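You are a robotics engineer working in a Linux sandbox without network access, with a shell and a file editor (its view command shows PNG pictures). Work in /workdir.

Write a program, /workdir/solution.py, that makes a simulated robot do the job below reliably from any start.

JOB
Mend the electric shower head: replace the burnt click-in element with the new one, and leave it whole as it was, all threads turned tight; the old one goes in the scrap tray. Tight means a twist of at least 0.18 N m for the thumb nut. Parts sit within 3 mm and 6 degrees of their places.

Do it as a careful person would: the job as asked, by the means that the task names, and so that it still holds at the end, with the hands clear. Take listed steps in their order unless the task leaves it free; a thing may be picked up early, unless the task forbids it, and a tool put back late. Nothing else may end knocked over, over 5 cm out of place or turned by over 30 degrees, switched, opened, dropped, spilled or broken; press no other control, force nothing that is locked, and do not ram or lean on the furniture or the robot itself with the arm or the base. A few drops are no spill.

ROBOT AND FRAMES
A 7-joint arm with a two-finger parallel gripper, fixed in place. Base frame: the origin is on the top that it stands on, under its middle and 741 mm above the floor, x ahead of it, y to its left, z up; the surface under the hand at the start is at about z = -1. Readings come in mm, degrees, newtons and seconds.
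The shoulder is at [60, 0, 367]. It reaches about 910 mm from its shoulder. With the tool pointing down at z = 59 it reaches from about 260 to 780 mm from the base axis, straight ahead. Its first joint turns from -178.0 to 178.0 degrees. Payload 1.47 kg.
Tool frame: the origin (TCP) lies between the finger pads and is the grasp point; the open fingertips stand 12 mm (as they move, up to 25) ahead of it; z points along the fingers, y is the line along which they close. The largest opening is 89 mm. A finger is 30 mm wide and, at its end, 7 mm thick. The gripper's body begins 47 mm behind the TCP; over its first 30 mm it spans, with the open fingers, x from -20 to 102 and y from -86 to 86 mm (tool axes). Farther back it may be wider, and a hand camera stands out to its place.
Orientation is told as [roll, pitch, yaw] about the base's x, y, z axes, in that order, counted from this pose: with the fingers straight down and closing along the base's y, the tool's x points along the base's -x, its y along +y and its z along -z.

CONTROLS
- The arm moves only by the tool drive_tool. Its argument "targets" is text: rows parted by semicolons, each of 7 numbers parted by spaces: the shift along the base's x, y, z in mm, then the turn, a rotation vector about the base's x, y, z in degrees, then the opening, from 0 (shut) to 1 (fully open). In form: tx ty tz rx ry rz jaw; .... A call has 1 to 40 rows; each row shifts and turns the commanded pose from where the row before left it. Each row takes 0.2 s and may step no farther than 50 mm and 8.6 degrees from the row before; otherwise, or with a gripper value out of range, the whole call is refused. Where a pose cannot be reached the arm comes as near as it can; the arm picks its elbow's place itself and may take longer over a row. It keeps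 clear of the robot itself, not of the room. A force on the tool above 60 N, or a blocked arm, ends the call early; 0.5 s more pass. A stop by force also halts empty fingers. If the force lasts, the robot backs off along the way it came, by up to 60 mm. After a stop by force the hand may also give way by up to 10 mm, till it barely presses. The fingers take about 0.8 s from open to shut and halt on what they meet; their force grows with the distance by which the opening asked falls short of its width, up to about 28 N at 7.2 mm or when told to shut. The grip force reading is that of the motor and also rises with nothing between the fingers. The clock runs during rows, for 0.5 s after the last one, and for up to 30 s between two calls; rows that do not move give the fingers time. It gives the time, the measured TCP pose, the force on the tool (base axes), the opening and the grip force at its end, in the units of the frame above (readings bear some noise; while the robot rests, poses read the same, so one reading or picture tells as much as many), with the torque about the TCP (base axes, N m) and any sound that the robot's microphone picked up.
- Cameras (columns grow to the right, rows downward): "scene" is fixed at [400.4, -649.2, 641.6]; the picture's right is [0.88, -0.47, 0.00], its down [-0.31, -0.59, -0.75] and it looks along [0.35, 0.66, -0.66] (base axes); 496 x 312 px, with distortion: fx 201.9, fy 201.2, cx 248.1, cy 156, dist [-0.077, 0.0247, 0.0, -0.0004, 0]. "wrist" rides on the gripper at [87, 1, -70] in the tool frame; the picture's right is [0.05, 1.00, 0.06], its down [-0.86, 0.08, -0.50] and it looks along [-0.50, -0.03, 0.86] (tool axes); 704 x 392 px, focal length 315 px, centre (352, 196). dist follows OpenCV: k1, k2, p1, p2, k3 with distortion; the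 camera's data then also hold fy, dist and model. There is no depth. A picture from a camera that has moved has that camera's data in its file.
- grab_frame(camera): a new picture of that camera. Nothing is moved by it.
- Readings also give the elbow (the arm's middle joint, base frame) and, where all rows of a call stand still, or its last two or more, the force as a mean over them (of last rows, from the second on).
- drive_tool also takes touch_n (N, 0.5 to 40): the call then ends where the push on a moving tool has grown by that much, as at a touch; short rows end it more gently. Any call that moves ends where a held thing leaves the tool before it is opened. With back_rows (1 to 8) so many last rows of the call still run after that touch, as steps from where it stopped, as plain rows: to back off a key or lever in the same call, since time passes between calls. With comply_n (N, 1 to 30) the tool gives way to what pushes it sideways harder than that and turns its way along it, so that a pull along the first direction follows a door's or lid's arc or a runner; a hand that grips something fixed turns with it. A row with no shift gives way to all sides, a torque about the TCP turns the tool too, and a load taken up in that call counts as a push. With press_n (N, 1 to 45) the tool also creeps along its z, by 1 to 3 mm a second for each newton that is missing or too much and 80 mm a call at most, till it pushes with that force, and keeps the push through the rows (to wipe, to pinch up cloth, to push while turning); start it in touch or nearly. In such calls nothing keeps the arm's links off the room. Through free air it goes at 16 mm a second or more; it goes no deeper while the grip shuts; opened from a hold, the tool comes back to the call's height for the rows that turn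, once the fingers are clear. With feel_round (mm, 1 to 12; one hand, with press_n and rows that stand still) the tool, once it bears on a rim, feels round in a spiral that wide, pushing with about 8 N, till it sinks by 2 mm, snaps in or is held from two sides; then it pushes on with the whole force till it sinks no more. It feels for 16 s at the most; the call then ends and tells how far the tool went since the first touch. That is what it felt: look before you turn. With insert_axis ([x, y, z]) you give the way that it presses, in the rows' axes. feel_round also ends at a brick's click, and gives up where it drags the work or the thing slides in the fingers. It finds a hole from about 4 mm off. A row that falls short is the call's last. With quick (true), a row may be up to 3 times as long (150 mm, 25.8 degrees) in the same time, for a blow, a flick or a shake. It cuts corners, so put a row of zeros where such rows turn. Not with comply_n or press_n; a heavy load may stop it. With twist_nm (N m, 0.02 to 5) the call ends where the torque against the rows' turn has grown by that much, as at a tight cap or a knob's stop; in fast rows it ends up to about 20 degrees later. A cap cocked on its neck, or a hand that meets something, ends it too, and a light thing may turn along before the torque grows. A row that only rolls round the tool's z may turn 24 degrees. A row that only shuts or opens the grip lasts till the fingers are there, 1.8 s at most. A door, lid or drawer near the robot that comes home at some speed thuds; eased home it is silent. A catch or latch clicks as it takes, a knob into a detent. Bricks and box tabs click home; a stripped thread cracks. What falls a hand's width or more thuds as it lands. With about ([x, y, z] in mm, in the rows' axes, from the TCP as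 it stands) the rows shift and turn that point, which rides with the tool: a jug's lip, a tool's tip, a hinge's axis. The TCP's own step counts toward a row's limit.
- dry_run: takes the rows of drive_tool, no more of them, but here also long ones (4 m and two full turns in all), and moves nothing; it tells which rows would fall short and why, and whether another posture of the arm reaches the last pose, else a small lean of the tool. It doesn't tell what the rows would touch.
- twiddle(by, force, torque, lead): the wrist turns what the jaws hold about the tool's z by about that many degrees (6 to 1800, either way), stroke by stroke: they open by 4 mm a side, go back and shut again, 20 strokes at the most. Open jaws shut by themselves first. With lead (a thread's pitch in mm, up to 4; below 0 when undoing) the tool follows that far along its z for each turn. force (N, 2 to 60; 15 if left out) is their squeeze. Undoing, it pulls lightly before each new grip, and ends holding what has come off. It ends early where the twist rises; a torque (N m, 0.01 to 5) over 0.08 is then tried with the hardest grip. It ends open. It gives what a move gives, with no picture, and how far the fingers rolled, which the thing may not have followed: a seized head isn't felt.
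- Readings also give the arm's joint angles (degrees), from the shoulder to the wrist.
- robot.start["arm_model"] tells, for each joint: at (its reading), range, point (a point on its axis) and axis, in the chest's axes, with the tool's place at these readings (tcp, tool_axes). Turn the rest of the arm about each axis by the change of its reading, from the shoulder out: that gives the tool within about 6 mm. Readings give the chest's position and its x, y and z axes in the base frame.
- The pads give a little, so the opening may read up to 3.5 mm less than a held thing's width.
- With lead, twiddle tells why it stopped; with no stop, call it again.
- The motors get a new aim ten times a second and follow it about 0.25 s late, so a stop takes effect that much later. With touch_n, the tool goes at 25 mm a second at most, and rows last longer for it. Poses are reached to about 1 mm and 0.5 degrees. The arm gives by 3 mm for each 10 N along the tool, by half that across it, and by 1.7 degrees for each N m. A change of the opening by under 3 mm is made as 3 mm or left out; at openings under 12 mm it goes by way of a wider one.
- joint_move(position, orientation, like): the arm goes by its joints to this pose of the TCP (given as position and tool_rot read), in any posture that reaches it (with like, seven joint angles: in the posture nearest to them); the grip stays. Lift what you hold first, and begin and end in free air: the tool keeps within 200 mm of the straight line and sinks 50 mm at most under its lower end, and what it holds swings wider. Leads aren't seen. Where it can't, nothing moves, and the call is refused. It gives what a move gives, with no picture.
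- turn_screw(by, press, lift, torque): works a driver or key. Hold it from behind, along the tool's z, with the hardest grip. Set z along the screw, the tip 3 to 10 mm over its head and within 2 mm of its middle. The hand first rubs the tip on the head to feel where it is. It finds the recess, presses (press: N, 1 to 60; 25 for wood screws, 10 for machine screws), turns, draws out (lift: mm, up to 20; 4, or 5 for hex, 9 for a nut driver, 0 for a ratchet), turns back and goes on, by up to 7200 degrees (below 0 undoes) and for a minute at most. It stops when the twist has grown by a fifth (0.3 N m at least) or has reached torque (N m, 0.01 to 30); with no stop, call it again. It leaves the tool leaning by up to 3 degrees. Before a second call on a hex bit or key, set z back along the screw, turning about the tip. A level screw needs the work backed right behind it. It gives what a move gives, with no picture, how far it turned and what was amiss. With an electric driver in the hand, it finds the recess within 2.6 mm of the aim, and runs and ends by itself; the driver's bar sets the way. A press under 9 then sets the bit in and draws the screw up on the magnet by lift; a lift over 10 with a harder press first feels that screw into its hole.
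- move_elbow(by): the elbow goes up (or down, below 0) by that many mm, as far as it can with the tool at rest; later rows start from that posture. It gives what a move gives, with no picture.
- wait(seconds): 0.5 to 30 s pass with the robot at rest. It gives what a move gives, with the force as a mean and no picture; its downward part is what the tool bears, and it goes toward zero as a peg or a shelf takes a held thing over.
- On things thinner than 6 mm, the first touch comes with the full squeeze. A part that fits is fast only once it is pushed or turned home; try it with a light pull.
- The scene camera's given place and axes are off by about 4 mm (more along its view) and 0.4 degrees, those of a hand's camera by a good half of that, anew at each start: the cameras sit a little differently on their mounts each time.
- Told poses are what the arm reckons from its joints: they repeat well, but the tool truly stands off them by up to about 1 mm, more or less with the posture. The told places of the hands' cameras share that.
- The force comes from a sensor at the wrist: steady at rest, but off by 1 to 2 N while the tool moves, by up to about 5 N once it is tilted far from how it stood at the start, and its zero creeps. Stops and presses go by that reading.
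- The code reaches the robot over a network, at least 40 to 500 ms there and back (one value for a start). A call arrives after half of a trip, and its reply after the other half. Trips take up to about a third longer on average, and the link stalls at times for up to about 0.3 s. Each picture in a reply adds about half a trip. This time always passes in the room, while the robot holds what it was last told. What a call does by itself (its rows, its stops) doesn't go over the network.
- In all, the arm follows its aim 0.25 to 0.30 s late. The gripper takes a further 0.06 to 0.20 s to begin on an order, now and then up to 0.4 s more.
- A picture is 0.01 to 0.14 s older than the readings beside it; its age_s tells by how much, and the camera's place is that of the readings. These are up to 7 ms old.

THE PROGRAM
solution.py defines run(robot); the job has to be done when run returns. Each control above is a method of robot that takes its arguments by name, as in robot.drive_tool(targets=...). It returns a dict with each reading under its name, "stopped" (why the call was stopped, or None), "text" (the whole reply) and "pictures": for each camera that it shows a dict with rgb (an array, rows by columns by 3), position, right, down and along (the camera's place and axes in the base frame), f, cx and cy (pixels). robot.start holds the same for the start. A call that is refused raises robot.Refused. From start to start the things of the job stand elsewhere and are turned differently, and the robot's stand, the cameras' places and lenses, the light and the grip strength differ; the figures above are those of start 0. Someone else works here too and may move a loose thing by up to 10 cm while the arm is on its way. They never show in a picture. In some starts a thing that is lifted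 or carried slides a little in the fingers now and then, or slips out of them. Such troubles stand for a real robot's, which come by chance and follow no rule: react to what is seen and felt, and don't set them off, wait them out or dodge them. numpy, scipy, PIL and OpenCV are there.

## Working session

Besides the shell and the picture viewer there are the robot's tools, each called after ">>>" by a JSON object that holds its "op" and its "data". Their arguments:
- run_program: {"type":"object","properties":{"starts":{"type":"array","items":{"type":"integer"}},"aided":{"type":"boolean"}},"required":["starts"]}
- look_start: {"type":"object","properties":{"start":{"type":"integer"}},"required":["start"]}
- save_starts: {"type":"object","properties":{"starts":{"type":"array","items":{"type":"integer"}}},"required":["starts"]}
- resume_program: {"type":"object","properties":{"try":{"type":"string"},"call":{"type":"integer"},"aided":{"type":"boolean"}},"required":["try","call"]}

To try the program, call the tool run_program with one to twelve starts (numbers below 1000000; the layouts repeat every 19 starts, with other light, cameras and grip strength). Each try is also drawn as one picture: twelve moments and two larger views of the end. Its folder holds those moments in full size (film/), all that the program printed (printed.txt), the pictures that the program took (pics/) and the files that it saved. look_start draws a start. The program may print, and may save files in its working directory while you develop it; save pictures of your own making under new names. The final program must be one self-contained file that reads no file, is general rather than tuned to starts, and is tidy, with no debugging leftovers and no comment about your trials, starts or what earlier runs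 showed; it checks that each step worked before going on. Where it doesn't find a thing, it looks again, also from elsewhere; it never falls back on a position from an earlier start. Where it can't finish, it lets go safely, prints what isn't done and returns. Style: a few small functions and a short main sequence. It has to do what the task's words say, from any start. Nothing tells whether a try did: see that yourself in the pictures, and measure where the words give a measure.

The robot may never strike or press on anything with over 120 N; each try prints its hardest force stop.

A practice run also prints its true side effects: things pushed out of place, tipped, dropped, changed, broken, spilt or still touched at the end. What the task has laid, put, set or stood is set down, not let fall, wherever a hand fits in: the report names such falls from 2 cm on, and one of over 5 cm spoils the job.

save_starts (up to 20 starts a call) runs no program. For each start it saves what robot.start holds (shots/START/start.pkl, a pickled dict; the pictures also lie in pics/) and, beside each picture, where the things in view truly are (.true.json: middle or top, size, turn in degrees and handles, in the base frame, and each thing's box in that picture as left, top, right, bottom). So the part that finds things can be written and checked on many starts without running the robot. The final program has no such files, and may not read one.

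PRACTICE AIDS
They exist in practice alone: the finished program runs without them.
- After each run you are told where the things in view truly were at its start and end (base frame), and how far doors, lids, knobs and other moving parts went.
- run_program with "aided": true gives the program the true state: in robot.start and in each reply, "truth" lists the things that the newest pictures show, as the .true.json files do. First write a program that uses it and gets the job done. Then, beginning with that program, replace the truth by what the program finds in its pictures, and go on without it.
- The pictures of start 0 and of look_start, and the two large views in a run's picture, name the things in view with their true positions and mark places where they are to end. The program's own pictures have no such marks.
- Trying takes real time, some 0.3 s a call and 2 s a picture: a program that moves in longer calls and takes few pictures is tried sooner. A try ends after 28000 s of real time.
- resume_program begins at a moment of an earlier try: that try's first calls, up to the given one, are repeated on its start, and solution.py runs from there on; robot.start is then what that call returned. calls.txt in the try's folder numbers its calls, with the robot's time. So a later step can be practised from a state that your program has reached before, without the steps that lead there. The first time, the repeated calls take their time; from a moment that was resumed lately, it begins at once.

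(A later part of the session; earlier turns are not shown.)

```bash
cd /workdir && cat dev/view.py dev/head.py dev/bench.py
```

```text
# ---------------------------------------------------------------- pictures

class View:
    """A picture of the hand camera, with the camera's place corrected by `mount`."""

    def __init__(self, picture, tool, opening, mount=np.zeros(6)):
        self.picture, self.tool, self.opening = picture, tool, opening
        self.log = np.log(np.asarray(picture["rgb"], np.float32) + 12)
        self.f, self.centre = picture["f"], np.array([picture["cx"], picture["cy"]])
        self.remount(mount)
        self.clear = self.clear_of_fingers()

    def remount(self, mount):
        told = np.column_stack([self.picture[k] for k in ("right", "down", "along")])
        self.eye = np.array(self.picture["position"]) + told @ mount[:3]
        self.axes = told @ turn(mount[3:6])

    def pixels(self, points):
        local = (points - self.eye) @ self.axes
        return self.centre + self.f * local[..., :2] / np.maximum(local[..., 2:], 1.0)

    def points(self, pixels, z):
        flat = (np.asarray(pixels, float) - self.centre) / self.f
        rays = np.concatenate([flat, np.ones_like(flat[..., :1])], -1) @ self.axes.T
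        return self.eye + rays * (z - self.eye[2]) / np.minimum(rays[..., 2:], -1e-3)

    def clear_of_fingers(self):
        mask = np.ones(self.log.shape[:2], np.float32)
        for low, high in finger_boxes(self.opening):
            corners = np.array(list(product(*zip(np.array(low) - 1, np.array(high) + 1))))
            outline = self.pixels(self.tool[0] + corners @ self.tool[1].T)
            cv2.fillConvexPoly(mask, cv2.convexHull(outline.astype(np.int32)), 0)
        return mask

    def sample(self, image, points):
        pixels = self.pixels(points).astype(np.float32)
        count = pixels[..., 0].size
        grid = np.resize(pixels, (count // 1024 + 1, 1024, 2))
        values = cv2.remap(image, grid, None, cv2.INTER_LINEAR).reshape(-1, *image.shape[2:])
        return values[:count].reshape(*pixels.shape[:-1], *image.shape[2:])

    def colours(self, points):
        """Log colours at these points; NaN where they are out of sight."""
        seen = self.sample(self.clear, points) > 0.99
        return np.where(seen[..., None], self.sample(self.log, points), np.nan)

    def dots(self, size):
        """Pixels of the small dark spots of about that width (pixels)."""
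        grey, sigma = self.log.mean(2), max(0.35 * size, 0.9)
        dark = blur(grey, 2 * sigma) - blur(grey, sigma)
        peak = (dark == ndimage.maximum_filter(dark, 5)) & (dark > 0.03)
        y, x = np.add(np.nonzero(peak[1:-1, 1:-1]), 1)
        xx = dark[y, x + 1] + dark[y, x - 1] - 2 * dark[y, x]
        yy = dark[y + 1, x] + dark[y - 1, x] - 2 * dark[y, x]
        xy = (dark[y + 1, x + 1] + dark[y - 1, x - 1] - dark[y + 1, x - 1] - dark[y - 1, x + 1]) / 4
        is_round = xx * yy - xy ** 2 > 0.17 * (xx + yy) ** 2
        x, y, xx, yy = x[is_round], y[is_round], xx[is_round], yy[is_round]
        return np.column_stack([x - (dark[y, x + 1] - dark[y, x - 1]) / (2 * xx),
                                y - (dark[y + 1, x] - dark[y - 1, x]) / (2 * yy)])


def finger_boxes(opening):
    """Boxes (low corner, high corner) round the two fingers and their links, in the tool frame."""
    half, tip = opening / 2, tip_length(opening)
    boxes = [((-15, half, tip - 12), (15, half + 7, tip)),
             ((-16, half, tip - 42), (16, half + 12, tip - 12)),
             ((-17, half + 1, -50), (17, half + 30, tip - 42)),
             ((-20, half + 8, -77), (20, half + 42, -47))]
    return boxes + [((a[0], -b[1], a[2]), (b[0], -a[1], b[2])) for a, b in boxes]


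def blur(image, sigma):
    return cv2.GaussianBlur(image, (0, 0), sigma)


def tint(log):
    """Red over green and green over blue: the colour without its brightness."""
    return log[..., :2] - log[..., 1:]


def plane(centre, reach, step):
    """A level square of points round `centre`, indexed by x and then y."""
    span = np.arange(-reach, reach + step / 2, step)
    return centre + np.stack(np.meshgrid(span, span, [0.0], indexing="ij"), -1)[:, :, 0]


# ---------------------------------------------------------------- the shower head

# Sizes are nominal and get multiplied by the measured scale; heights count from the top of the plate's knob.
NUT_ANGLES, NUT_RADIUS = (-90, 30, 150), 89.7
SPRAY_HOLES = np.vstack([radius * level(np.arange(count) * 360 / count) + z * UP for count, radius, z in
                         ((30, 43.63, -19.16), (24, 33.96, -16.89), (18, 24.27, -14.61), (6, 8.7, 0.0))])


def spot_head(view):
    """Rough (centre, yaw, scale) from the rings of spray holes and the dark nuts round them, or None."""
    grid = plane(view.points(view.centre, 115.0), 500, 1.0)
    spots = view.points(hole_spots(view, grid[500, 500]), 115.0) - grid[0, 0]
    dots = np.histogram2d(spots[:, 0], spots[:, 1], [np.arange(1002) - 0.5] * 2)[0].astype(np.float32)
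    radius = np.linalg.norm(plane(np.zeros(3), 70, 1.0), axis=-1)
    best = (0, None, None)
    for scale in np.arange(0.9, 1.24, 0.025):
        rings = np.cos(np.pi * (radius / scale - 24.27) / 4.84) * (abs(radius / scale - 33.96) < 14.5)
        votes = cv2.filter2D(dots, -1, rings)
        best = max(best, (votes.max(), grid.reshape(-1, 3)[votes.argmax()], scale), key=lambda b: b[0])
    votes, centre, scale = best
    LOG("spot_head", votes)
    if votes < 33:
        return None
    yaws = np.arange(120.0)
    nuts = centre + scale * NUT_RADIUS * level(yaws[:, None] + NUT_ANGLES)
    grey = view.colours(nuts[:, :, None, None] + plane(np.zeros(3), 9, 3.0)).max(-1).reshape(120, -1)
    grey = np.where(np.isnan(grey), np.nanmedian(grey), grey)
    return centre + 17 * UP, yaws[grey.mean(1).argmin()], scale


def spray_holes(centre, yaw, scale):
    return centre + scale * SPRAY_HOLES @ turn(yaw * UP).T


def hole_spots(view, centre):
    return view.dots(3 * view.f / np.linalg.norm(view.eye - centre))


def vote_shift(view, spots, holes, reach):
    """(votes, level shift) that lays the most holes on dark spots."""
    shifts = (view.points(spots[None], holes[:, None, 2:]) - holes[:, None]).reshape(-1, 3)
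    edges = np.arange(-reach, reach + 0.1, 0.5)
    votes = blur(np.histogram2d(shifts[:, 0], shifts[:, 1], [edges, edges])[0], 1.2) * 9
    i, j = np.unravel_index(votes.argmax(), votes.shape)
    return votes[i, j], np.array([edges[i] + 0.25, edges[j] + 0.25, 0.0])


def pair_holes(view, spots, holes, within):
    gaps, nearest = cKDTree(spots).query(view.pixels(holes))
    return gaps < within, spots[nearest[gaps < within]]


def fit_head(views, centre, yaw, scale):
    """Fits the plate's pose and scale and the camera's mounting error to the spray holes in all views."""
    spots = [hole_spots(view, centre) for view in views]
    pairs = []
    for view, seen in zip(views, spots):
        guesses = [spray_holes(centre, yaw + a, scale * k) for a in np.arange(-4, 4.1) for k in np.arange(0.9, 1.1, 0.015)]
        (_, shift), holes = max(((vote_shift(view, seen, holes, 30), holes) for holes in guesses), key=lambda g: g[0][0])
        pairs.append(pair_holes(view, seen, holes + shift, 2.5))

    def misses(q):
        out = [q[5:8] / 10, q[8:] / 1.0]
        for view, (used, pixels) in zip(views, pairs):
            view.remount(q[5:])
            out.append((view.pixels(spray_holes(q[:3], q[3], q[4])[used]) - pixels).ravel())
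        return np.concatenate(out)

    q = np.r_[centre, yaw, scale, np.zeros(6)]
    for _ in range(3):
        q = optimize.least_squares(misses, q, loss="soft_l1", f_scale=0.4, x_scale="jac").x
        spread = misses(q).std()
        pairs = [pair_holes(view, seen, spray_holes(q[:3], q[3], q[4]), 1.5) for view, seen in zip(views, spots)]
    LOG("fit_head", q, [int(used.sum()) for used, _ in pairs], spread)
    if spread > 0.6 or sum(used.sum() > 35 for used, _ in pairs) < len(views) - 1:
        return None
    return q[:3], q[3], q[4], q[5:]


def pipe_yaw(view, white, centre, yaw, scale):
    """Of the plate's three like yaws, the one whose y axis runs along the white water pipe."""
    def unlike_plate(trial):
        pipe = centre + scale * (np.outer([72, 76, 80, 112, 116, 120], level(trial + 90)) - 76 * UP)
        return np.nanmean(np.linalg.norm(tint(view.colours(pipe)) - white, axis=-1))
    return wrap(min((yaw, yaw + 120, yaw + 240), key=unlike_plate))


class Head:
    """The shower head's frame: the origin is the top of the plate's knob, y runs along the pipe."""

    def __init__(self, centre, yaw, scale, white=None):
        self.centre, self.yaw, self.scale, self.white = centre, yaw, scale, white
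        self.axes = turn(yaw * UP)

    def point(self, x=0.0, y=0.0, z=0.0):
        return self.centre + self.scale * self.axes @ [x, y, z]


def measure_head(hand, centre, yaw, scale):
    """Views the plate from all round, which also calibrates the camera. None if it is not the plate."""
    views = []
    for distance, pitch, twist, aside in ((300, 26, 0, 0), (170, 0, 0, 95), (170, 0, 0, -95), (165, -15, 0, 0),
                                          (140, 0, 100, 0), (140, 0, -100, 0)):
        place, axes = hand.viewpoint(centre, distance, pitch, twist)
        hand.go(at(place + aside * axes[:, 1], max(place[2], centre[2] + 55)), axes)
        hand.raise_elbow()
        views.append(hand.view("cal"))
    fit = fit_head(views, centre, yaw, scale)
    if fit is None:
        return None
    centre, yaw, scale, hand.mount = fit
    white = np.nanmedian(tint(views[0].colours(centre + 13 * scale * level(np.arange(0, 360, 10)))), 0)
    return Head(centre, pipe_yaw(views[0], white, centre, yaw, scale), scale, white)


def find_head(hand):
    """Looks round from high up, with the hand kept near the robot, till the head is seen."""
    first = heading(hand.place - SHOULDER)
    for pitch, side in product((28, 42, 18), (-1, -2, 0, -3, 1, -4, 2)):
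        around = SHOULDER + 410 * level(first + np.copysign(24, first) * side)
        pose = at(around, 410), hand.viewpoint(around, 0, pitch)[1]
        if abs(hand.now["joint angles"][6]) > 60 and hand.place[2] > 280:
            hand.jump(*pose)
        else:
            hand.go(at(hand.aim, max(hand.aim[2], 340)))
            hand.go(*pose)
        rough = spot_head(hand.view("search"))
        if rough is not None:
            hand.go(*hand.overhead(rough[0], 340))
            rough = spot_head(hand.view("confirm"))
        head = None if rough is None else measure_head(hand, *rough)
        if head:
            return head
    raise Trouble("the shower head was not found")


# ---------------------------------------------------------------- the bench

# Places to look down on, in the head's axes; the first four show all of the bench that is needed.
STATIONS = ((-230, 90), (-130, -230), (130, -230), (230, 90), (0, -130), (130, 0), (-130, 0), (380, -100), (-380, -100))
FRONT_EDGE, WALL = -385, 380
ROBOT_STAND = (np.array([0.0, 44.0, 0.0]), np.eye(3), [140, 176, 102], 0)


def ramp(value, zero, one):
    return np.clip((value - zero) / (one - zero), 0, 1)


def gaps(points, solid):
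    """Distances to a solid: (middle, axes, half sizes, rounding) of an upright box with rounded sides."""
    middle, axes, half, rounding = solid
    out = np.maximum(abs((points - middle) @ axes) - half, 0)
    return np.hypot(np.maximum(np.hypot(out[..., 0], out[..., 1]) - rounding, 0), out[..., 2])


class Bench:
    """The bench top round the head: its colour, its bare places and what stands on it."""

    def __init__(self, head):
        self.head, self.parts = head, []
        self.top = head.point(z=-108.5)[2] - 24
        self.fixture = self.fixture_solids(head.scale)

    def point(self, x, y, z=0.0):
        return at(self.head.centre, self.top) + self.head.axes @ [x, y, z]

    def local(self, points):
        return (points - self.point(0, 0)) @ self.head.axes

    def fixture_solids(self, s):
        """The head with its ears, pipe and base plate, and the slotted block beside it."""
        axes, height = self.head.axes, self.head.centre[2] - self.top
        ears = [(self.head.point(*(70 * level(a) - 36 * UP)), axes @ turn(a * UP), [19 * s, 0, 26 * s], 15 * s) for a in NUT_ANGLES]
        return ears + [(self.point(0, 30), axes, [60, 90, 18], 15), (self.point(220, 50), axes, np.multiply([29, 24, 15], s), 0),
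                       (self.point(0, 95), axes, [30, 45, 70 * s], 0), (self.point(0, 0), axes, [0, 0, height], 18 * s),
                       (self.point(0, 0), axes, [0, 0, height - 20 * s], 62 * s), ROBOT_STAND]

    def survey(self, hand):
        """Learns the top's colour, where it is bare, and where the leaflet's slope begins."""
        views = []
        for station in STATIONS[:4]:
            hand.go(*hand.overhead(self.point(*station), 430), FULL_OPENING)
            views.append(hand.view("survey"))
        flat = plane(np.zeros(3), 600, 5.0)
        self.grid = self.point(0, 0) + flat @ self.head.axes.T
        colours = np.array([view.colours(self.grid) for view in views])
        front = (abs(flat[..., 0]) < 200) & (abs(flat[..., 1] + 250) < 100)
        self.wood = np.nanmedian(tint(colours[:, front]), (0, 1)) - self.head.white
        bare = (self.likeness(colours, "wood") > 0.5).any(0) & (flat[..., 1] > FRONT_EDGE)
        paper = ndimage.binary_opening(~bare & (flat[..., 1] > 135), np.ones((1, 9))) | (flat[..., 1] > WALL - 50)
        self.slope_foot = flat[:, 0, 0], ndimage.minimum_filter(flat[0, paper.argmax(1), 1], 7) - 5
        self.room = 5.0 * ndimage.distance_transform_edt(ndimage.median_filter(bare, 5))
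        return views

    def covers(self, points):
        x, y, _ = np.moveaxis(self.local(points), -1, 0)
        return (y > FRONT_EDGE) & (y < np.interp(x, *self.slope_foot) + 15) & (np.hypot(points[..., 0], points[..., 1]) > 150)

    def likeness(self, log, colour):
        """How much each log colour looks like the named one, from 0 to 1."""
        tints = tint(log) - self.head.white
        red, yellow, woody = tints[..., 0], tints[..., 1], tints @ self.wood / (self.wood @ self.wood)
        redder, grey = ramp(red - self.wood[0], 0.1, 0.3), ramp(woody, 0.8, 0.5) * ramp(abs(red), 0.4, 0.25)
        return {"wood": ramp(woody, 0.4, 0.7) * (1 - redder),
                "orange": redder * ramp(yellow, 0.15, 0.4),
                "red": redder * ramp(yellow, 0.55, 0.35),
                "green": ramp(red, 0.0, -0.3) * ramp(yellow, -0.2, 0.0),
                "blue": ramp(yellow, -0.05, -0.3),
                "grey": grey * ramp(yellow, -0.35, -0.2)}[colour].astype(np.float32)

    def clearance(self, points, but=None):
        """Distances from these points to the nearest thing that stands on the bench or behind it."""
        x, y, z = np.moveaxis(self.local(points), -1, 0)
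        slope = np.maximum(0.34 * z - 0.94 * (y - np.interp(x, *self.slope_foot)), z - 300)
        solids = self.fixture + [part.solid() for part in self.parts if part is not but]
        return np.min([slope, WALL - y] + [gaps(points, solid) for solid in solids], 0)
```

```bash
cd /workdir && cat dev/parts.py dev/plan.py
```

```text
# ---------------------------------------------------------------- loose parts

LYING = turn([0, 94.5, 0])


def rod(radius, low, high, upper_radius=None):
    circle = level(np.arange(0, 360, 15))
    return np.vstack([radius * circle + low * UP, (upper_radius or radius) * circle + high * UP])


def plate_ear(angle):
    return np.array([[x, side * y, z] for x, y in ((54, 22), (96, 11), (103, 5)) for side in (-1, 1) for z in (0, 4)]) @ turn(angle * UP).T


ELEMENT = [rod(7, 0, 7), rod(14, 7, 11), rod(11.6, 11, 39), rod(11.6, 39, 42), rod(4, 42, 50)]
PLATE = [*map(plate_ear, NUT_ANGLES), rod(61, 0, 8), rod(61, 8, 21, 47), rod(17, 21, 40)]
# Colour, convex pieces, width at the grip, height of the fingertips on it, height of its foot in the head, depth of its fit.
KINDS = {"thumb nut": ("grey", [rod(6.5, 0, 8), rod(12.4, 8, 20.4)], 25, 6, -35.3, 9),
         "spray plate": ("grey", PLATE, 34, 29, -40, 14),
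         "restrictor": ("red", [rod(4, 0, 10), rod(15, 10, 18)], 30, 11.5, -38.3, 9),
         "strainer": ("green", [rod(40, 0, 3), rod(17.5, 3, 12)], 36, 5, -41, 12),
         "chamber": ("grey", [rod(27, 0, 59), rod(11, 59, 70)], 54, 43, -99.8, 56),
         "spacer": ("blue", [rod(19, 0, 10)], 38, 2.2, -56.8, 9),
         "burnt element": ("grey", ELEMENT, 23.2, 17, -98.8, 8),
         "new element": ("orange", ELEMENT, 23.2, 17, -98.8, 8)}


class Part:
    """A loose thing: its shape about its middle, and where it was last known to be."""

    def __init__(self, name, head, offset=(0.0, 0.0)):
        self.name, self.scale = name, head.scale
        self.colour, pieces, width, hold, foot, depth = KINDS[name]
        self.set_shape([head.scale * piece for piece in pieces])
        self.shares = (0.6, 1, 0.3, 1, 1) if name == "new element" else self.shares
        self.width, self.depth = width * head.scale, depth * head.scale
        self.grip_height = hold * head.scale - self.half + tip_length(self.width)
        self.seat = head.point(*offset, foot) + self.half * UP
        self.middle, self.frame, self.park, self.below = self.seat, head.axes, None, 0.0

    def set_shape(self, pieces):
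        points = np.vstack(pieces)
        self.half, self.radius = points[:, 2].max() / 2, np.hypot(points[:, 0], points[:, 1]).max()
        self.pieces, self.shares = [piece - self.half * UP for piece in pieces], [1] * len(pieces)

    upright = property(lambda self: self.frame[2, 2] > 0.7)

    def solid(self):
        half, radius = (self.half, self.radius) if self.upright else (self.radius, self.half)
        return self.middle - self.below / 2 * UP, np.eye(3), [0, 0, half + self.below / 2], radius

    def stances(self):
        """The ways it may rest: (height of its middle, frames)."""
        yaws = range(-60, 60, 6) if self.name == "spray plate" else [0]
        standing = self.half + self.below, [turn(yaw * UP) @ (self.frame if self.upright else np.eye(3)) for yaw in yaws]
        lying = 12.9 * self.scale, [turn(yaw * UP) @ LYING for yaw in range(0, 360, 12)]
        return [standing, lying] if "element" in self.name else [standing]


class Tray(Part):
    def __init__(self):
        self.name, self.colour, self.middle, self.frame = "scrap tray", "red", None, np.eye(3)
        self.set_shape([np.array([[a * x, b * y, z] for x, y, z in ((54, 45, 0), (57, 47, 29)) for a in (-1, 1) for b in (-1, 1)])])

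    def solid(self):
        return self.middle, self.frame, [52, 42, self.half + 2], 10

    def stances(self):
        return [(self.half, [turn(yaw * UP) for yaw in range(0, 180, 9)])]


def silhouette(part, middle, frame, eye, size, cell):
    """The part as it looks from `eye` against the level plane through its middle, and a window round it."""
    image = np.zeros((6 * size + 3,) * 2, np.float32)
    eye_height = (eye - middle) @ frame[:, 2]
    for piece, share in sorted(zip(part.pieces, part.shares), key=lambda p: -abs(p[0][:, 2].mean() - eye_height)):
        rays = middle + piece @ frame.T - eye
        flat = eye - middle + rays * (middle[2] - eye[2]) / rays[:, 2:]
        corners = np.round((3 * flat[:, 1::-1] / cell + 3 * size + 1) * 16).astype(np.int32)
        cv2.fillConvexPoly(image, cv2.convexHull(np.ascontiguousarray(corners)), share, shift=4)
    shape = blur(cv2.resize(image, None, fx=1 / 3, fy=1 / 3, interpolation=cv2.INTER_AREA), 0.7)
    return shape, (ndimage.distance_transform_edt(shape < 0.1) * cell < 6).astype(np.float32)


def match(bench, part, views, middle, frames, reach, cell):
    """For each frame the (score, middle, frame) at which the part's outline best covers its colour in the views."""
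    size = int((part.radius + 1.6 * part.half + 8) / cell)
    grid = plane(middle, (round(reach / cell) + size) * cell, cell)
    maps = [bench.likeness(view.colours(grid), part.colour) * bench.covers(grid) for view in views]
    maps = [(np.nan_to_num(like), np.where(np.isnan(like), 0.25, 1).astype(np.float32)) for like in maps]
    places, fits = grid[size:-size, size:-size].reshape(-1, 3), []
    vacant = bench.clearance(places, part) > 0 if reach > 20 else 1
    for frame in frames:
        common = total = 0
        for view, (like, seen) in zip(views, maps):
            shape, window = silhouette(part, middle, frame, view.eye, size, cell)
            common = common + cv2.matchTemplate(like, shape, cv2.TM_CCORR)
            total = total + cv2.matchTemplate(like ** 2, window, cv2.TM_CCORR) + cv2.matchTemplate(seen, shape ** 2, cv2.TM_CCORR)
        score = (2 * common / total).ravel() * vacant
        fits.append((score.max(), places[score.argmax()], frame))
    return sorted(fits, key=lambda fit: -fit[0])


def sight(bench, part, views, near, reach):
    """The best (score, middle, frame) of the part at rest within `reach` of a place."""
    fits = []
    for height, frames in part.stances():
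        cell = max(part.radius, 20) / 40
        for _, middle, frame in match(bench, part, views, at(near, bench.top + height), frames, reach, 2.5 * cell)[:4]:
            turned = [turn(yaw * UP) @ frame for yaw in (np.arange(-5, 5.1) if len(frames) > 1 else [0])]
            fits.append(match(bench, part, views, middle, turned, 8 * cell, min(cell, 1.0))[0])
    return max(fits, key=lambda fit: fit[0])


def look_at(hand, bench, part, target):
    """A picture of that place, from as near and as straight above as the things round it allow."""
    def cost(further, pitch, twist):
        place, axes = hand.viewpoint(target, distance + further, pitch, twist)
        ray = target + np.outer(range(50, 200, 15), unit(place + axes @ hand.eye - target))
        hidden = ramp(bench.clearance(ray, part).min(), 28, 0)
        return further / 70 + strain(place, axes) + abs(pitch - 10) / 30 + 5 * hidden, place, axes

    distance = 130 + 1.9 * part.radius
    options = product((0, 50, 100, 170, 260), (-25, -8, 10, 26, 40, 55), (0, -50, 50, -100, 100))
    for total, place, axes in sorted((cost(*option) for option in options), key=lambda c: c[0]):
        if total < np.inf and min(room_at(bench, place, axes, FULL_OPENING, hand.held, hand.load())) > 20:
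            travel(hand, bench, place, axes, None if hand.held else FULL_OPENING)
            break
    return hand.view("look " + part.name)


def guesses(hand, bench, part):
    """Places where the part may be: where it was last known, then whatever looks like it from high up."""
    if part.middle is not None:
        yield part.middle
    for station in STATIONS:
        travel(hand, bench, *hand.overhead(bench.point(*station), 430), None if hand.held else FULL_OPENING)
        view = hand.view("wide " + part.name)
        score, middle, _ = sight(bench, part, [view], view.points(view.centre, bench.top), 300)
        LOG("wide", part.name, score, middle)
        if score > 0.5:
            yield middle


def locate(hand, bench, part):
    """Finds how the part rests on the bench."""
    for near in guesses(hand, bench, part):
        for _ in range(3):
            view = look_at(hand, bench, part, near)
            score, middle, frame = sight(bench, part, [view], near, 16)
            SEEN(part, score, middle, frame)
            if score > 0.62 and apart(middle, near) < 14:
                part.middle, part.frame = middle, frame
                return
            score, near, _ = sight(bench, part, [view], near, 130)
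            if score < 0.45:
                break
    raise Trouble(f"the {part.name} was not found")


# ---------------------------------------------------------------- planning

def box_balls(low, high, step, radius=0.0):
    spans = [np.linspace(a + radius, b - radius, int(np.ceil((b - a - 2 * radius) / step)) + 1) for a, b in zip(low, high)]
    return np.array([[*point, radius] for point in product(*spans)])


@lru_cache
def hand_balls(opening):
    """Balls (centre, radius) that fill the fingers, the gripper's body, the camera and the wrist, in the tool frame."""
    fingers = [box_balls(*box, *size) for box, size in zip(finger_boxes(opening), ((6, 0), (8, 2), (14, 4), (16, 4)) * 2)]
    body = [((-24, -56, -135), (30, 56, -45)), ((-58, -28, -135), (0, 28, -74)), ((20, -35, -115), (108, 35, -50))]
    return np.vstack(fingers + [box_balls(*box, 16, 10) for box in body] + [[[0, 0, z, 42] for z in range(-150, -260, -20)]])


def balls_at(place, axes, opening, load=np.zeros((0, 4))):
    """The hand, its load and the near end of the forearm as balls in the base frame."""
    balls = np.vstack([hand_balls(round(opening)), load])
    wrist = place - 247 * axes[:, 2]
    hinge = unit(np.cross(axes[:, 2], at(wrist - SHOULDER, 0)))
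    joint = wrist + 76 * np.cross(axes[:, 2], hinge)
    forearm = [joint + a * hinge + b * unit(SHOULDER + 50 * UP - joint) for a, b in product((-40, 0, 40), (0, 45, 90, 135))]
    return np.vstack([place + balls[:, :3] @ axes.T, forearm]), np.r_[balls[:, 3], [45] * 12]


def room_at(bench, place, axes, opening, but=None, load=np.zeros((0, 4))):
    """How far the hand is from the things on the bench, and from its top."""
    centres, radii = balls_at(place, axes, opening, load)
    return (bench.clearance(centres, but) - radii).min(), (centres[:, 2] - radii).min() - bench.top


def strain(place, axes):
    """How awkward a pose is for the arm; infinite where it is out of reach."""
    wrist = place - 247 * axes[:, 2] - SHOULDER
    along = wrist @ axes[:, 2]
    stretch = np.hypot(along, np.sqrt(wrist @ wrist - along ** 2) - 76)
    inner = np.hypot(wrist[0], wrist[1])
    twist, *lean = to_polar(place, axes)[3:]
    twist, lean = abs(twist) / 120, np.linalg.norm(lean) / 60
    if stretch > 648 or inner < 205 or twist > 1.15:
        return np.inf
    return twist ** 2 + lean ** 2 + 4 * (twist * lean) ** 2 + ramp(stretch, 590, 640) + ramp(inner, 270, 200)


def effort(bench, part, place, axes, opening, way=UP):
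    """The cost of coming in to this pose from the direction `way`; infinite where it can't be done."""
    cost = max(strain(place, axes), strain(place + 45 * way, axes))
    for offset in (0 * way, 22 * way, 45 * way, 45 * way + 35 * UP, 45 * way + 70 * UP):
        if cost < np.inf:
            room, height = room_at(bench, place + offset, axes, opening, part)
            cost += np.inf if room < 1 or height < 0.5 else 4 / room * (1 if offset.any() else 2)
    return cost


def tip_depth(axes, width):
    """How far the lowest corner of the fingertips is under the TCP."""
    return 15 * abs(axes[2, 0]) - tip_length(width) * axes[2, 2]


def upright_grips(part):
    """Grips (penalty, place, axes, width, opening) on a standing part; a leaning hand is only for moving it to a better place."""
    for twist, lean in product(range(-90, 91, 30), (0, -20, 20, 40, 55)):
        axes = turn(lean * level(easy_yaw(part.middle) + twist + 90)) @ downward(easy_yaw(part.middle) + twist)
        pinch = part.middle + (part.grip_height - tip_length(part.width) + 11) * UP
        yield (8 if lean else 0), pinch - (tip_length(part.width) - 11) * axes[:, 2], axes, part.width, part.width + 18


def coil_grips(part, top):
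    """Grips across a lying element's coil, clear of its flange. From a lean of 60 degrees it can be stood up."""
    pin = heading(part.frame[:, 2])
    for turned, lean, aside in product((0, 180), np.arange(-45, 61, 7.5), (0, -5, 5, -8, 8)):
        axes = turn(lean * level(pin + 90)) @ downward(pin + turned)
        place = part.middle + np.interp(lean, [-30, 0, 30], [2, 5, 15]) * level(pin) + aside * level(pin + 90)
        if lean < 50 or abs(wrap(pin + turned - easy_yaw(place))) < 20:
            penalty = (3 if lean < 60 else 0) + (aside / 6) ** 2
            yield penalty, at(place, top + 2 + tip_depth(axes, part.width)), axes, part.width, part.width + 18


def end_grips(part, top):
    """Grips on a lying element from end to end or from corner to corner, for where its sides are out of reach."""
    points = np.vstack(part.pieces) @ part.frame.T
    for turned, slant in product((90, -90), range(-55, 56, 11)):
        yaw = heading(part.frame[:, 2]) + turned + slant
        across = points @ level(yaw + 90)
        width, ends = np.ptp(across), [points[across > across.max() - 1].mean(0), points[across < across.min() + 1].mean(0)]
        for lean, aside in product(range(-50, 51, 5), (0, -6, 6, -11, 11)):
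            axes = turn(lean * level(yaw + 90)) @ downward(yaw)
            pinch = part.middle + at(np.mean(ends, 0), 0) - aside * axes[:, 0]
            depth = (top + 2 + tip_depth(axes, width) - pinch[2]) / -axes[2, 2]
            spread = abs(at(ends[0] - ends[1], 0) @ axes) / 2
            margin = min(tip_length(width) - depth - spread[2], 15 - abs(aside) - spread[0])
            if margin > 3:
                yield 4 + abs(slant) / 12 + 8 / margin, pinch - depth * axes[:, 2], axes, width, width + 9


def best_grip(bench, part):
    """The easiest Grip on the part where it now rests."""
    grips = upright_grips(part) if part.upright else [*coil_grips(part, bench.top), *end_grips(part, bench.top)]
    best = np.inf, None
    for penalty, place, axes, width, opening in sorted(grips, key=lambda g: g[0] + strain(*g[1:3])):
        for extra, way in ((0, UP), (0.5, -axes[:, 2])):
            if penalty + extra + strain(place, axes) < best[0]:
                cost = penalty + extra + effort(bench, part, place, axes, opening, way)
                best = min(best, (cost, Grip(place, axes, width, opening, way)), key=lambda b: b[0])
    LOG("grip cost", part.name, best[0])
    if best[1] is None:
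        raise Trouble(f"the {part.name} lies where the hand can't get at it")
    return best[1]


def share_out_bench(bench, parts):
    """Gives each part a bare place near the head, with room for the hand round it."""
    radius = np.hypot(*np.moveaxis(bench.grid - SHOULDER, -1, 0)[:2])
    distance = np.linalg.norm(bench.grid - bench.point(0, -100), axis=-1)
    low = np.minimum(bench.room, bench.clearance(bench.grid + 10 * UP))
    high = bench.clearance(bench.grid + 110 * UP)
    for part in parts:
        farthest = 490 if "element" in part.name else 640
        spare = np.min([low - max(part.radius + 15, part.width / 2 + 38), high - 112, radius - 275, farthest - radius], 0)
        part.park = bench.grid.reshape(-1, 3)[(20 * np.minimum(spare, 0) + np.minimum(spare, 15) * 2 - distance).argmax()]
        if spare.max() < -12:
            raise Trouble(f"there is no room on the bench for the {part.name}")
        away = np.linalg.norm(bench.grid - part.park, axis=-1) - part.radius
        low = np.minimum(low, away - max(0, 35 - part.radius))
        high = np.minimum(high, away) if part.name in ("chamber", "strainer") else high


def best_drop(hand, bench, rests):
    """Of these (penalty, middle, frame) for the held part, the tool pose for the easiest."""
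    best = np.inf, None
    poses = [(penalty, hand.pose_for(middle, frame)) for penalty, middle, frame in rests]
    for penalty, pose in sorted(poses, key=lambda p: p[0] + strain(*p[1])):
        if penalty + strain(*pose) < best[0]:
            best = min(best, (penalty + effort(bench, hand.held, *pose, hand.width + 16), pose), key=lambda b: b[0])
    LOG("drop cost", hand.held.name, best[0])
    if best[1] is None:
        raise Trouble(f"there is no way to put the {hand.held.name} down")
    return best[1]


def rests_for(bench, part):
    """Standing at its own place; or else, for an element, lying in the open with its pin to the robot."""
    for yaw in range(0, 360, 15):
        yield 0, part.park + part.half * UP, turn(yaw * UP)
    if "element" in part.name:
        spots = at(SHOULDER, bench.top) + 520 * level(heading(bench.head.centre - SHOULDER) + np.arange(-50, 51))
        spot = spots[abs(bench.local(spots)[:, 1] + 240).argmin()]
        for yaw in range(-180, 180, 10):
            yield 6 + abs(yaw) / 25, spot + 12.9 * part.scale * UP, turn((easy_yaw(spot) + yaw) * UP) @ LYING


def travel(hand, bench, place, axes, opening=None):
    """Goes to a pose by the lowest way that clears everything: up, across and down."""
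    widest = max(hand.width, opening or 0)
    for z in np.arange(min(hand.aim[2], place[2], 400), 420, 12):
        start, end = at(hand.aim, max(z, hand.aim[2])), at(place, max(z, place[2]))
        path = map(from_polar, np.linspace(to_polar(start, hand.aim_axes), to_polar(end, axes), 25))
        if all(min(room_at(bench, *pose, widest, hand.held, hand.load())) > 14 for pose in path):
            break
    if start[2] > hand.aim[2] + 1:
        hand.go(start)
    try:
        hand.go(end, axes, opening)
    except Stuck:
        hand.line(at(hand.aim, max(hand.aim[2], 360)), 30)
        hand.jump(at(end, 360), axes)
        hand.go(end, axes, opening)
    hand.raise_elbow()
    if end[2] > place[2] + 1 or np.linalg.norm(hand.aim - place) > 1:
        hand.go(place, axes)
```

```bash
cd /workdir && cat dev/job.py dev/dbg.py; cat tmp/ed.py tmp/c.py tmp/sum.sh tmp/vm.py
```

```text
# ---------------------------------------------------------------- picking up and putting down

def square_grip(part, middle, twist=0.0):
    """The grip from straight above on a standing part."""
    return Grip(middle + part.grip_height * UP, downward(easy_yaw(middle) + twist), part.width, part.width + 16, UP)


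def close_on(hand, part, grip):
    """Comes in the last bit and grips; backs off if the fingers don't find the part as expected."""
    hand.line(grip.place, 5, touch_n=4)
    if np.linalg.norm(hand.place - grip.place) < 3.5:
        hand.grip(0)
        if part.width - 4 < hand.width < grip.width + 3.2:
            return hand.take(part)
        hand.grip(grip.opening)
    hand.line(grip.place + 45 * grip.way)
    raise Missed(f"the {part.name} was not gripped")


def pick_up(hand, bench, part, grip):
    travel(hand, bench, grip.place + 45 * grip.way, grip.axes, grip.opening)
    score, middle, _ = match(bench, part, [hand.view("hover " + part.name)], part.middle, [part.frame], 8, 1.0)[0]
    SEEN(part, score, middle, part.frame)
    if score < 0.4 or apart(middle, part.middle) > 5:
        raise Missed(f"the {part.name} has moved")
    close_on(hand, part, grip)
    hand.line(grip.place + 45 * grip.way, 10)


def set_down(hand, bench, place, axes, levels=(0.0,)):
    """Lowers the held part till it rests, which is at one of `levels` above `place`, and lets go."""
    part, last = hand.held, np.inf
    travel(hand, bench, place + (max(levels) + 16) * UP, axes)
    while hand.line(at(hand.aim, place[2] - 8), 1.5, touch_n=1.5):
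        height = hand.place[2] - place[2]
        part.below = min(levels, key=lambda z: abs(height - z))
        if abs(height - part.below) < 2 or last - height < 1.2:
            break
        last = height
    LOG("set down", part.name, hand.place[2] - place[2])
    hand.release()
    hand.rise(45)
    SHOT(hand, "parked", part)
    if part not in bench.parts:
        bench.parts.append(part)


def park(hand, bench, levels=None):
    part = hand.held
    set_down(hand, bench, *best_drop(hand, bench, rests_for(bench, part)), levels or [part.below])


def stand_up(hand, bench, part):
    """Moves the part till it stands where it can be gripped from straight above; returns that grip."""
    for _ in range(10):
        try:
            locate(hand, bench, part)
            grip = best_grip(bench, part)
            if part.upright and grip.axes[2, 2] < -0.999:
                return grip
            pick_up(hand, bench, part, grip)
            park(hand, bench)
        except Missed as miss:
            LOG("MISSED", miss)
            hand.release()
    raise Trouble(f"the {part.name} could not be stood up")


def bring(hand, bench, part, step):
    """Fetches the part and does `step` with it; if that fails, takes it anew."""
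    for attempt in range(6):
        try:
            pick_up(hand, bench, part, stand_up(hand, bench, part))
            step(hand, bench, part, attempt)
            return bench.parts.remove(part)
        except Missed as miss:
            LOG("MISSED", miss)
            if hand.held and hand.width > part.width - 4:
                park(hand, bench)
            hand.release()
    raise Trouble(f"the {part.name} would not go in")


# ---------------------------------------------------------------- the nuts

def stroke(hand, sense, **options):
    """Turns the nut by two thirds of a turn, following its thread; a sense of 1 undoes it."""
    return hand.drive([hand.still(0)] + [[0, 0, sense / 15, 0, 0, 24 * sense, 0]] * 10, **options)


def wind_back(hand, place, twist):
    """Lets go of the nut and turns the open hand to this twist."""
    opening = hand.width + 11
    hand.drive([[0, 0, hand.place[2] - hand.aim[2], 0, 0, 0, hand.opening], hand.still(opening)])
    angle = twist - to_polar(hand.aim, hand.aim_axes)[3]
    count = int(abs(angle) / 23.9) + 1
    hand.drive([[0, 0, 0, 0, 0, angle / count, opening]] * count)
    hand.raise_elbow()
    hand.go(place, downward(easy_yaw(place) + twist))


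def lifts_off(hand):
    """Whether the held part follows a light pull."""
    z = hand.place[2]
    hand.line(at(hand.aim, z + 2.5))
    if hand.place[2] > z + 1.5:
        hand.rise(7, 2, touch_n=5)
    return hand.place[2] > z + 6


def unscrew(hand, bench, nut):
    grip = square_grip(nut, nut.seat + UP, -120)
    travel(hand, bench, grip.place + 25 * UP, grip.axes, grip.opening)
    close_on(hand, nut, grip)
    for count in range(1, 18):
        stroke(hand, 1)
        if count > 3 and lifts_off(hand):
            return park(hand, bench)
        wind_back(hand, grip.place + min(count * 2 / 3, 6) * UP, -120)
    raise Trouble("a thumb nut does not come off")


def screw_on(hand, bench, nut, attempt):
    """Starts the nut on its stud and runs it down till it is snug."""
    axes = downward(easy_yaw(nut.seat) + 120)
    home = nut.seat - axes @ hand.hold[0]
    lower_into(hand, bench, nut, home + 6 * nut.scale * UP, axes, 3, attempt)
    for count in range(1, 20):
        snug = stroke(hand, -1, twist_nm=0.12, **({"press_n": 3} if count < 3 else {}))
        if count == 3 and lifts_off(hand):
            raise Missed("the thumb nut did not take its thread")
        if snug and count > 5 and to_polar(hand.place, hand.axes)[3] > 50:
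            break
        wind_back(hand, home + max(6 - count * 2 / 3, 0) * UP, 120)
    else:
        raise Trouble("a thumb nut does not run down")
    hand.release()
    hand.rise(45)
    SHOT(hand, "snug", nut)


def tighten(hand, bench, nut):
    """Turns till the wrist feels well over the twist asked for, as far as the pads can give that."""
    grip = square_grip(nut, nut.seat - UP, 40)
    travel(hand, bench, grip.place + 25 * UP, grip.axes, grip.opening)
    for twist in (0.32, 0.32, 0.25, 0.2):
        close_on(hand, nut, grip)
        tight = hand.drive([[0, 0, 0, 0, 0, -2, 0]] * 40, twist_nm=twist)
        wind_back(hand, grip.place, 40)
        if tight:
            hand.release(4)
            hand.rise(45)
            return SHOT(hand, "tight", nut)
    raise Trouble("a thumb nut does not come tight")


# ---------------------------------------------------------------- the parts inside

def lift_out(hand, bench, part, stack):
    """Takes the top part out and parks it. Parts of the `stack` under it may stick and come along."""
    grip = square_grip(part, part.seat)
    travel(hand, bench, grip.place + 28 * UP, grip.axes, grip.opening)
    SHOT(hand, "inside", part)
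    close_on(hand, part, grip)
    foot = part.seat[2] - part.half
    levels = [0.0] + [foot - other.seat[2] + other.half for other in stack if other.name == "chamber"]
    part.below = max(levels)
    if hand.rise(part.depth + 4, 3, touch_n=35):
        raise Trouble(f"the {part.name} does not come out")
    hand.rise(part.below, 8)
    park(hand, bench, levels)


def open_head(hand, bench, stack):
    """Takes the stack of parts out from the top; returns those that were parked."""
    parked, stack = [], list(stack)
    while stack:
        part = stack.pop(0)
        lift_out(hand, bench, part, stack)
        parked.append(part)
        if part.below:
            stack = stack[-1:]
    return parked


def lower_into(hand, bench, part, place, axes, depth, attempt):
    """Brings the held part down to `place`, giving way sideways for the last `depth` mm and feeling round if it sits up."""
    travel(hand, bench, place + (depth + 18) * UP, axes)
    SHOT(hand, "over", part)
    hand.line(place + (depth + 3) * UP, 3, touch_n=4)
    hand.line(place - 3 * UP, 2, touch_n=4, comply_n=1.5)
    if hand.place[2] > place[2] + 1.8:
        hand.drive([hand.still()] * 2, press_n=8, feel_round=4)
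    LOG("seated", part.name, hand.place[2] - place[2])
    if hand.place[2] > place[2] + 1.8:
        hand.line(at(hand.aim, place[2] + depth + 18), 5)
        raise Missed(f"the {part.name} does not go down")


def put_back(hand, bench, part, attempt):
    place, axes = hand.pose_for(part.seat, bench.head.axes)
    lower_into(hand, bench, part, place, downward(heading(-axes[:, 0])), max(part.depth, part.below), attempt)
    hand.drive([hand.still()] * 3, press_n=6)
    hand.ease()
    hand.release()
    hand.rise(45)
    SHOT(hand, "seated", part)


def scrap(hand, bench, element, tray):
    """Pulls the burnt element out of its socket and stands it in the tray."""
    grip = square_grip(element, element.seat)
    travel(hand, bench, grip.place + 40 * UP, grip.axes, grip.opening)
    close_on(hand, element, grip)
    for _ in range(8):
        hand.rise(2.5)
        if hand.place[2] > grip.place[2] + 4:
            break
    else:
        raise Trouble("the burnt element does not come out")
    locate(hand, bench, tray)
    spot = tray.middle + np.clip(225 - apart(tray.middle, SHOULDER), 0, 18) * unit(at(tray.middle - SHOULDER, 0))
    axes = downward(easy_yaw(spot) + wrap(heading(tray.frame[:, 1]) - easy_yaw(spot), 180))
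    set_down(hand, bench, at(spot, bench.top + 4 + element.half) - axes @ hand.hold[0], axes)


def click_in(hand, bench, element, attempt):
    """Turns the new element on its socket till the plug drops into the slot, and presses it home."""
    axes = downward(easy_yaw(element.seat) - 100)
    home = element.seat - axes @ hand.hold[0]
    travel(hand, bench, home + 25 * UP, axes)
    SHOT(hand, "over", element)
    hand.line(home, 1.5, touch_n=2)
    hand.heard = ""
    for _ in range(10):
        if hand.place[2] > home[2] + 3.5 and to_polar(hand.place, hand.axes)[3] < 90:
            hand.drive([[0, 0, 0, 0, 0, 1.5, 0]] * 26, press_n=5, twist_nm=0.05)
    for force in (10, 15, 20, 26, 32, 38, 44):
        if hand.place[2] < home[2] + 3.5 and "snap" not in hand.heard:
            hand.drive([hand.still()] * 5, press_n=force)
    hand.ease()
    if "snap" not in hand.heard:
        hand.rise(25, 5)
        raise Missed("the new element did not click in")
    hand.release()
    hand.rise(45)
    SHOT(hand, "seated", element)


# ---------------------------------------------------------------- the job

def size_up(hand):
    """Finds the head, feels its height, and maps the bench with the tray and the new element on it."""
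    head = find_head(hand)
    hand.go(head.centre + 45 * UP, downward(easy_yaw(head.centre)), 0)
    hand.grip(0)
    if not hand.rise(-28, 1, touch_n=2) or abs(hand.place[2] - tip_length(0) - head.centre[2]) > 4:
        raise Trouble("the shower head is not where it was seen")
    head.centre[2] = hand.place[2] - tip_length(0)
    hand.rise(180, 40)
    bench = Bench(head)
    KEEP(head, hand)
    views, tray, new = bench.survey(hand), Tray(), Part("new element", head)
    for part in tray, new:
        fits = [sight(bench, part, [view], view.points(view.centre, bench.top), 300) for view in views]
        _, part.middle, part.frame = max(fits, key=lambda fit: fit[0])
        locate(hand, bench, part)
        bench.parts.append(part)
    return bench, tray, new


@safely
def run(robot):
    hand = Hand(robot)
    bench, tray, new = size_up(hand)
    nuts = [Part("thumb nut", bench.head, NUT_RADIUS * level(angle)[:2]) for angle in NUT_ANGLES]
    stack = [Part(name, bench.head) for name in ("spray plate", "restrictor", "strainer", "chamber", "spacer")]
    share_out_bench(bench, sorted(stack + nuts + [new], key=lambda part: -part.radius - part.half))
    STEP("stand", hand)
    stand_up(hand, bench, new)
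    if apart(new.middle, new.park) > 25:
        pick_up(hand, bench, new, best_grip(bench, new))
        park(hand, bench)
    for nut in nuts:
        STEP("unscrew", hand)
        unscrew(hand, bench, nut)
    STEP("open", hand)
    parked = open_head(hand, bench, stack)
    STEP("scrap", hand)
    scrap(hand, bench, Part("burnt element", bench.head), tray)
    STEP("click", hand)
    bring(hand, bench, new, click_in)
    for part in reversed(parked):
        STEP("back " + part.name, hand)
        bring(hand, bench, part, put_back)
    for nut in nuts:
        STEP("screw", hand)
        bring(hand, bench, nut, screw_on)
    for nut in nuts:
        STEP("tighten", hand)
        tighten(hand, bench, nut)
    travel(hand, bench, *hand.overhead(bench.head.centre, 300), FULL_OPENING)
    STEP("DONE", hand)

import pickle, sys, time as _time
np.set_printoptions(suppress=True,precision=2,linewidth=170)
sys.stdout=open('log.txt','w',1)
def LOG(*a): print(*[round(float(v),2) if isinstance(v,(float,np.floating)) else v for v in a])
NPIC=[0]; LAST=[None]; UNTIL=None
def MOVED(h,rows,o):
    r=h.now; q=to_polar(h.place,h.axes); st=r['stopped'] or ''
    for k,v in (('force on the tool changed','TOUCH'),('torque grew','TWIST'),('it sank','SANK')):
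        if k in st: st=v+st[14:17]
    print('  m t',r['time'],'n',len(rows),','.join('%s=%s'%(k[:5],v) for k,v in o.items()),'p',*r['position'],'d',*(h.place-h.aim).round(1),'tw %.0f ln %.0f'%(q[3],np.hypot(*q[4:])),'F',*r['wrist_force'],'Tz',r['wrist_torque'][2],'w',r['width'],'j',*map(round,r['joint angles']),st[:200] or (r['text'][r['text'].index('out of reach'):][:130].replace(chr(10),' ') if 'out of reach' in r['text'] else ''),r.get('heard',''))
def SAVE(h,r,tag,mount=None):
    p=dict(r['pictures']['wrist']); p['tool']=(h.place,h.axes); p['width']=h.width; p['truth']=LAST[0]=r.get('truth'); p['mount']=np.zeros(6) if mount is None else mount; p['hold']=h.hold if h.held else None
    NPIC[0]+=1
    pickle.dump(p,open('v%03d_%s.pkl'%(NPIC[0],tag.replace(' ','_')),'wb'))
def TRUE(part,near):
    ts=[t for t in LAST[0] or [] if part.name.split()[0] in t['name'] and 'centre' in t]
    return min(ts,key=lambda t:apart(t['centre'],near)) if ts else None
def SEEN(part,score,middle,frame):
    t=TRUE(part,middle)
    print('SEEN',NPIC[0],part.name,'%.2f'%score,middle,'up' if frame[2,2]>.7 else 'pin %.0f'%heading(frame[:,2]),'from last %.1f'%apart(middle,part.middle),*(('err',middle-t['centre'],'yaw',t['yaw'],'tilt',t['tilt']) if t else ()))
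def SHOT(h,tag,part):
    h.view(tag+' '+part.name); m=h.place+h.axes@h.hold[0] if h.held else part.seat if tag in('seated','tight','snug') else part.middle; t=TRUE(part,m)
    print('SHOT',NPIC[0],tag,part.name,*(('true-thought',t['centre']-m,'yaw',t['yaw'],'tilt',t['tilt']) if t else ()))
def KEEP(H,h): pickle.dump((H.centre,H.yaw,H.scale,h.mount),open('head.pkl','wb')); print('HEAD',H.centre,H.yaw,H.scale)
def STEP(name,h):
    print('STEP',name,h.now['time'])
    if name==UNTIL: raise KeyError('until')
def safely(f):
    def g(robot):
        try: f(robot)
        except Exception:
            import traceback; traceback.print_exc(file=sys.stdout)
    return g
def sub(name,*pairs):
    p=f'/workdir/dev/{name}.py'; s=open(p).read()
    for a,b in zip(pairs[::2],pairs[1::2]):
        assert s.count(a)==1,(s.count(a),a)
        s=s.replace(a,b)
    open(p,'w').write(s)
def redef(name,fn,text):
    """Replace a top-level def/class or method by name."""
    import re
    p=f'/workdir/dev/{name}.py'; L=open(p).read().split('\n')
    i=[k for k,l in enumerate(L) if re.match(r'\s*(def|class) %s\b'%fn,l)]; assert len(i)==1,(fn,i); i=i[0]
    ind=len(L[i])-len(L[i].lstrip()); j=i+1
    while j<len(L) and (not L[j].strip() or len(L[j])-len(L[j].lstrip())>ind): j+=1
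    while not L[j-1].strip(): j-=1
    L[i:j]=text.strip('\n').split('\n') if text else []
    open(p,'w').write(re.sub(r'\n{4,}','\n\n\n','\n'.join(L)))
import sys,json,glob,pickle,os,time,warnings
warnings.simplefilter('ignore')
sys.path.insert(0,'/workdir/tmp')
from mont import mont
for m in ('hand','view','head','bench','parts','plan'):
    if os.path.exists(f'/workdir/dev/{m}.py'): exec(compile(open(f'/workdir/dev/{m}.py').read(),f'/workdir/dev/{m}.py','exec'))
LOG=print
np.set_printoptions(suppress=True,precision=2,linewidth=170)
def loadv(d,pat,mount=np.zeros(6)):
    o=[]
    for f in sorted(glob.glob(f'{d}/v*{pat}*.pkl')):
        p=pickle.load(open(f,'rb')); v=View(p,p['tool'],p['width'],p['mount'] if np.any(p.get('mount',0)) else mount); v.name=f; v.truth=p['truth']; o.append(v)
    return o
def rundir(n): return glob.glob(f'/workdir/runs/{n:03d}_*')[0]
def tobgr(log): return (np.exp(np.nan_to_num(log))-12).clip(0,255).astype(np.uint8)[:,:,::-1].copy()
def lay(k,pat='01[34]'):
    d=sorted(glob.glob(f'/workdir/runs/{pat}_start{k}'))[-1]
    c,yaw,s,mount=pickle.load(open(d+'/head.pkl','rb'))[:4]
    return d,Head(c,yaw,s),mount
class FakeHand:
    def __init__(s,V): s.V=list(V)
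    def go(s,*a): pass
    def overhead(s,*a): return (0,0)
    def view(s,t): s.V=s.V[1:]+s.V[:1]; return s.V[-1]
def mkbench(k,pat='01[34]'):
    d,H,mount=lay(k,pat)
    H.white=np.nanmedian(tint(loadv(d,'cal',mount)[0].colours(H.centre+13*H.scale*level(np.arange(0,360,10)))),0)
    B=Bench(H); V=B.survey(FakeHand(loadv(d,'survey',mount)[:4])); B.d=d; B.mount=mount
    return B,V
def truth(V,name):
    return [t for v in V for t in v.truth or [] if t['name']==name and 'centre' in t]
def overlay(im,v,part,m,f,col=(255,255,0)):
    for pc in part.pieces:
        cv2.polylines(im,[cv2.convexHull((v.pixels(m+pc@f.T)*16).astype(np.int32))],True,col,1,cv2.LINE_AA,4)
#!/bin/bash
# sum.sh RUN regex [cut]
for d in $(ls -d /workdir/runs/$1_start* | sort -V); do echo "== ${d##*_}"; grep -E "$2" $d/log.txt | cut -c1-${3:-150}; done
import sys,pickle,glob,os,cv2
sys.path.insert(0,'/workdir/tmp')
from mont import mont
# vm.py run cols scale crop patterns...
run,cols,sc,crop=sys.argv[1:5]
d=glob.glob(f'/workdir/runs/{run}*')[0]
fs=[f for p in sys.argv[5:] for f in sorted(glob.glob(f'{d}/**/v*{p}*.pkl',recursive=True))]
ims=[pickle.load(open(f,'rb'))['rgb'][:,:,::-1].copy() for f in fs]
if crop!='-':
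    x0,y0,x1,y1=map(int,crop.split(',')); ims=[i[y0:y1,x0:x1].copy() for i in ims]
mont(ims,'/workdir/tmp/m1.png',int(cols),float(sc),[os.path.basename(f)[:-4] for f in fs])
```

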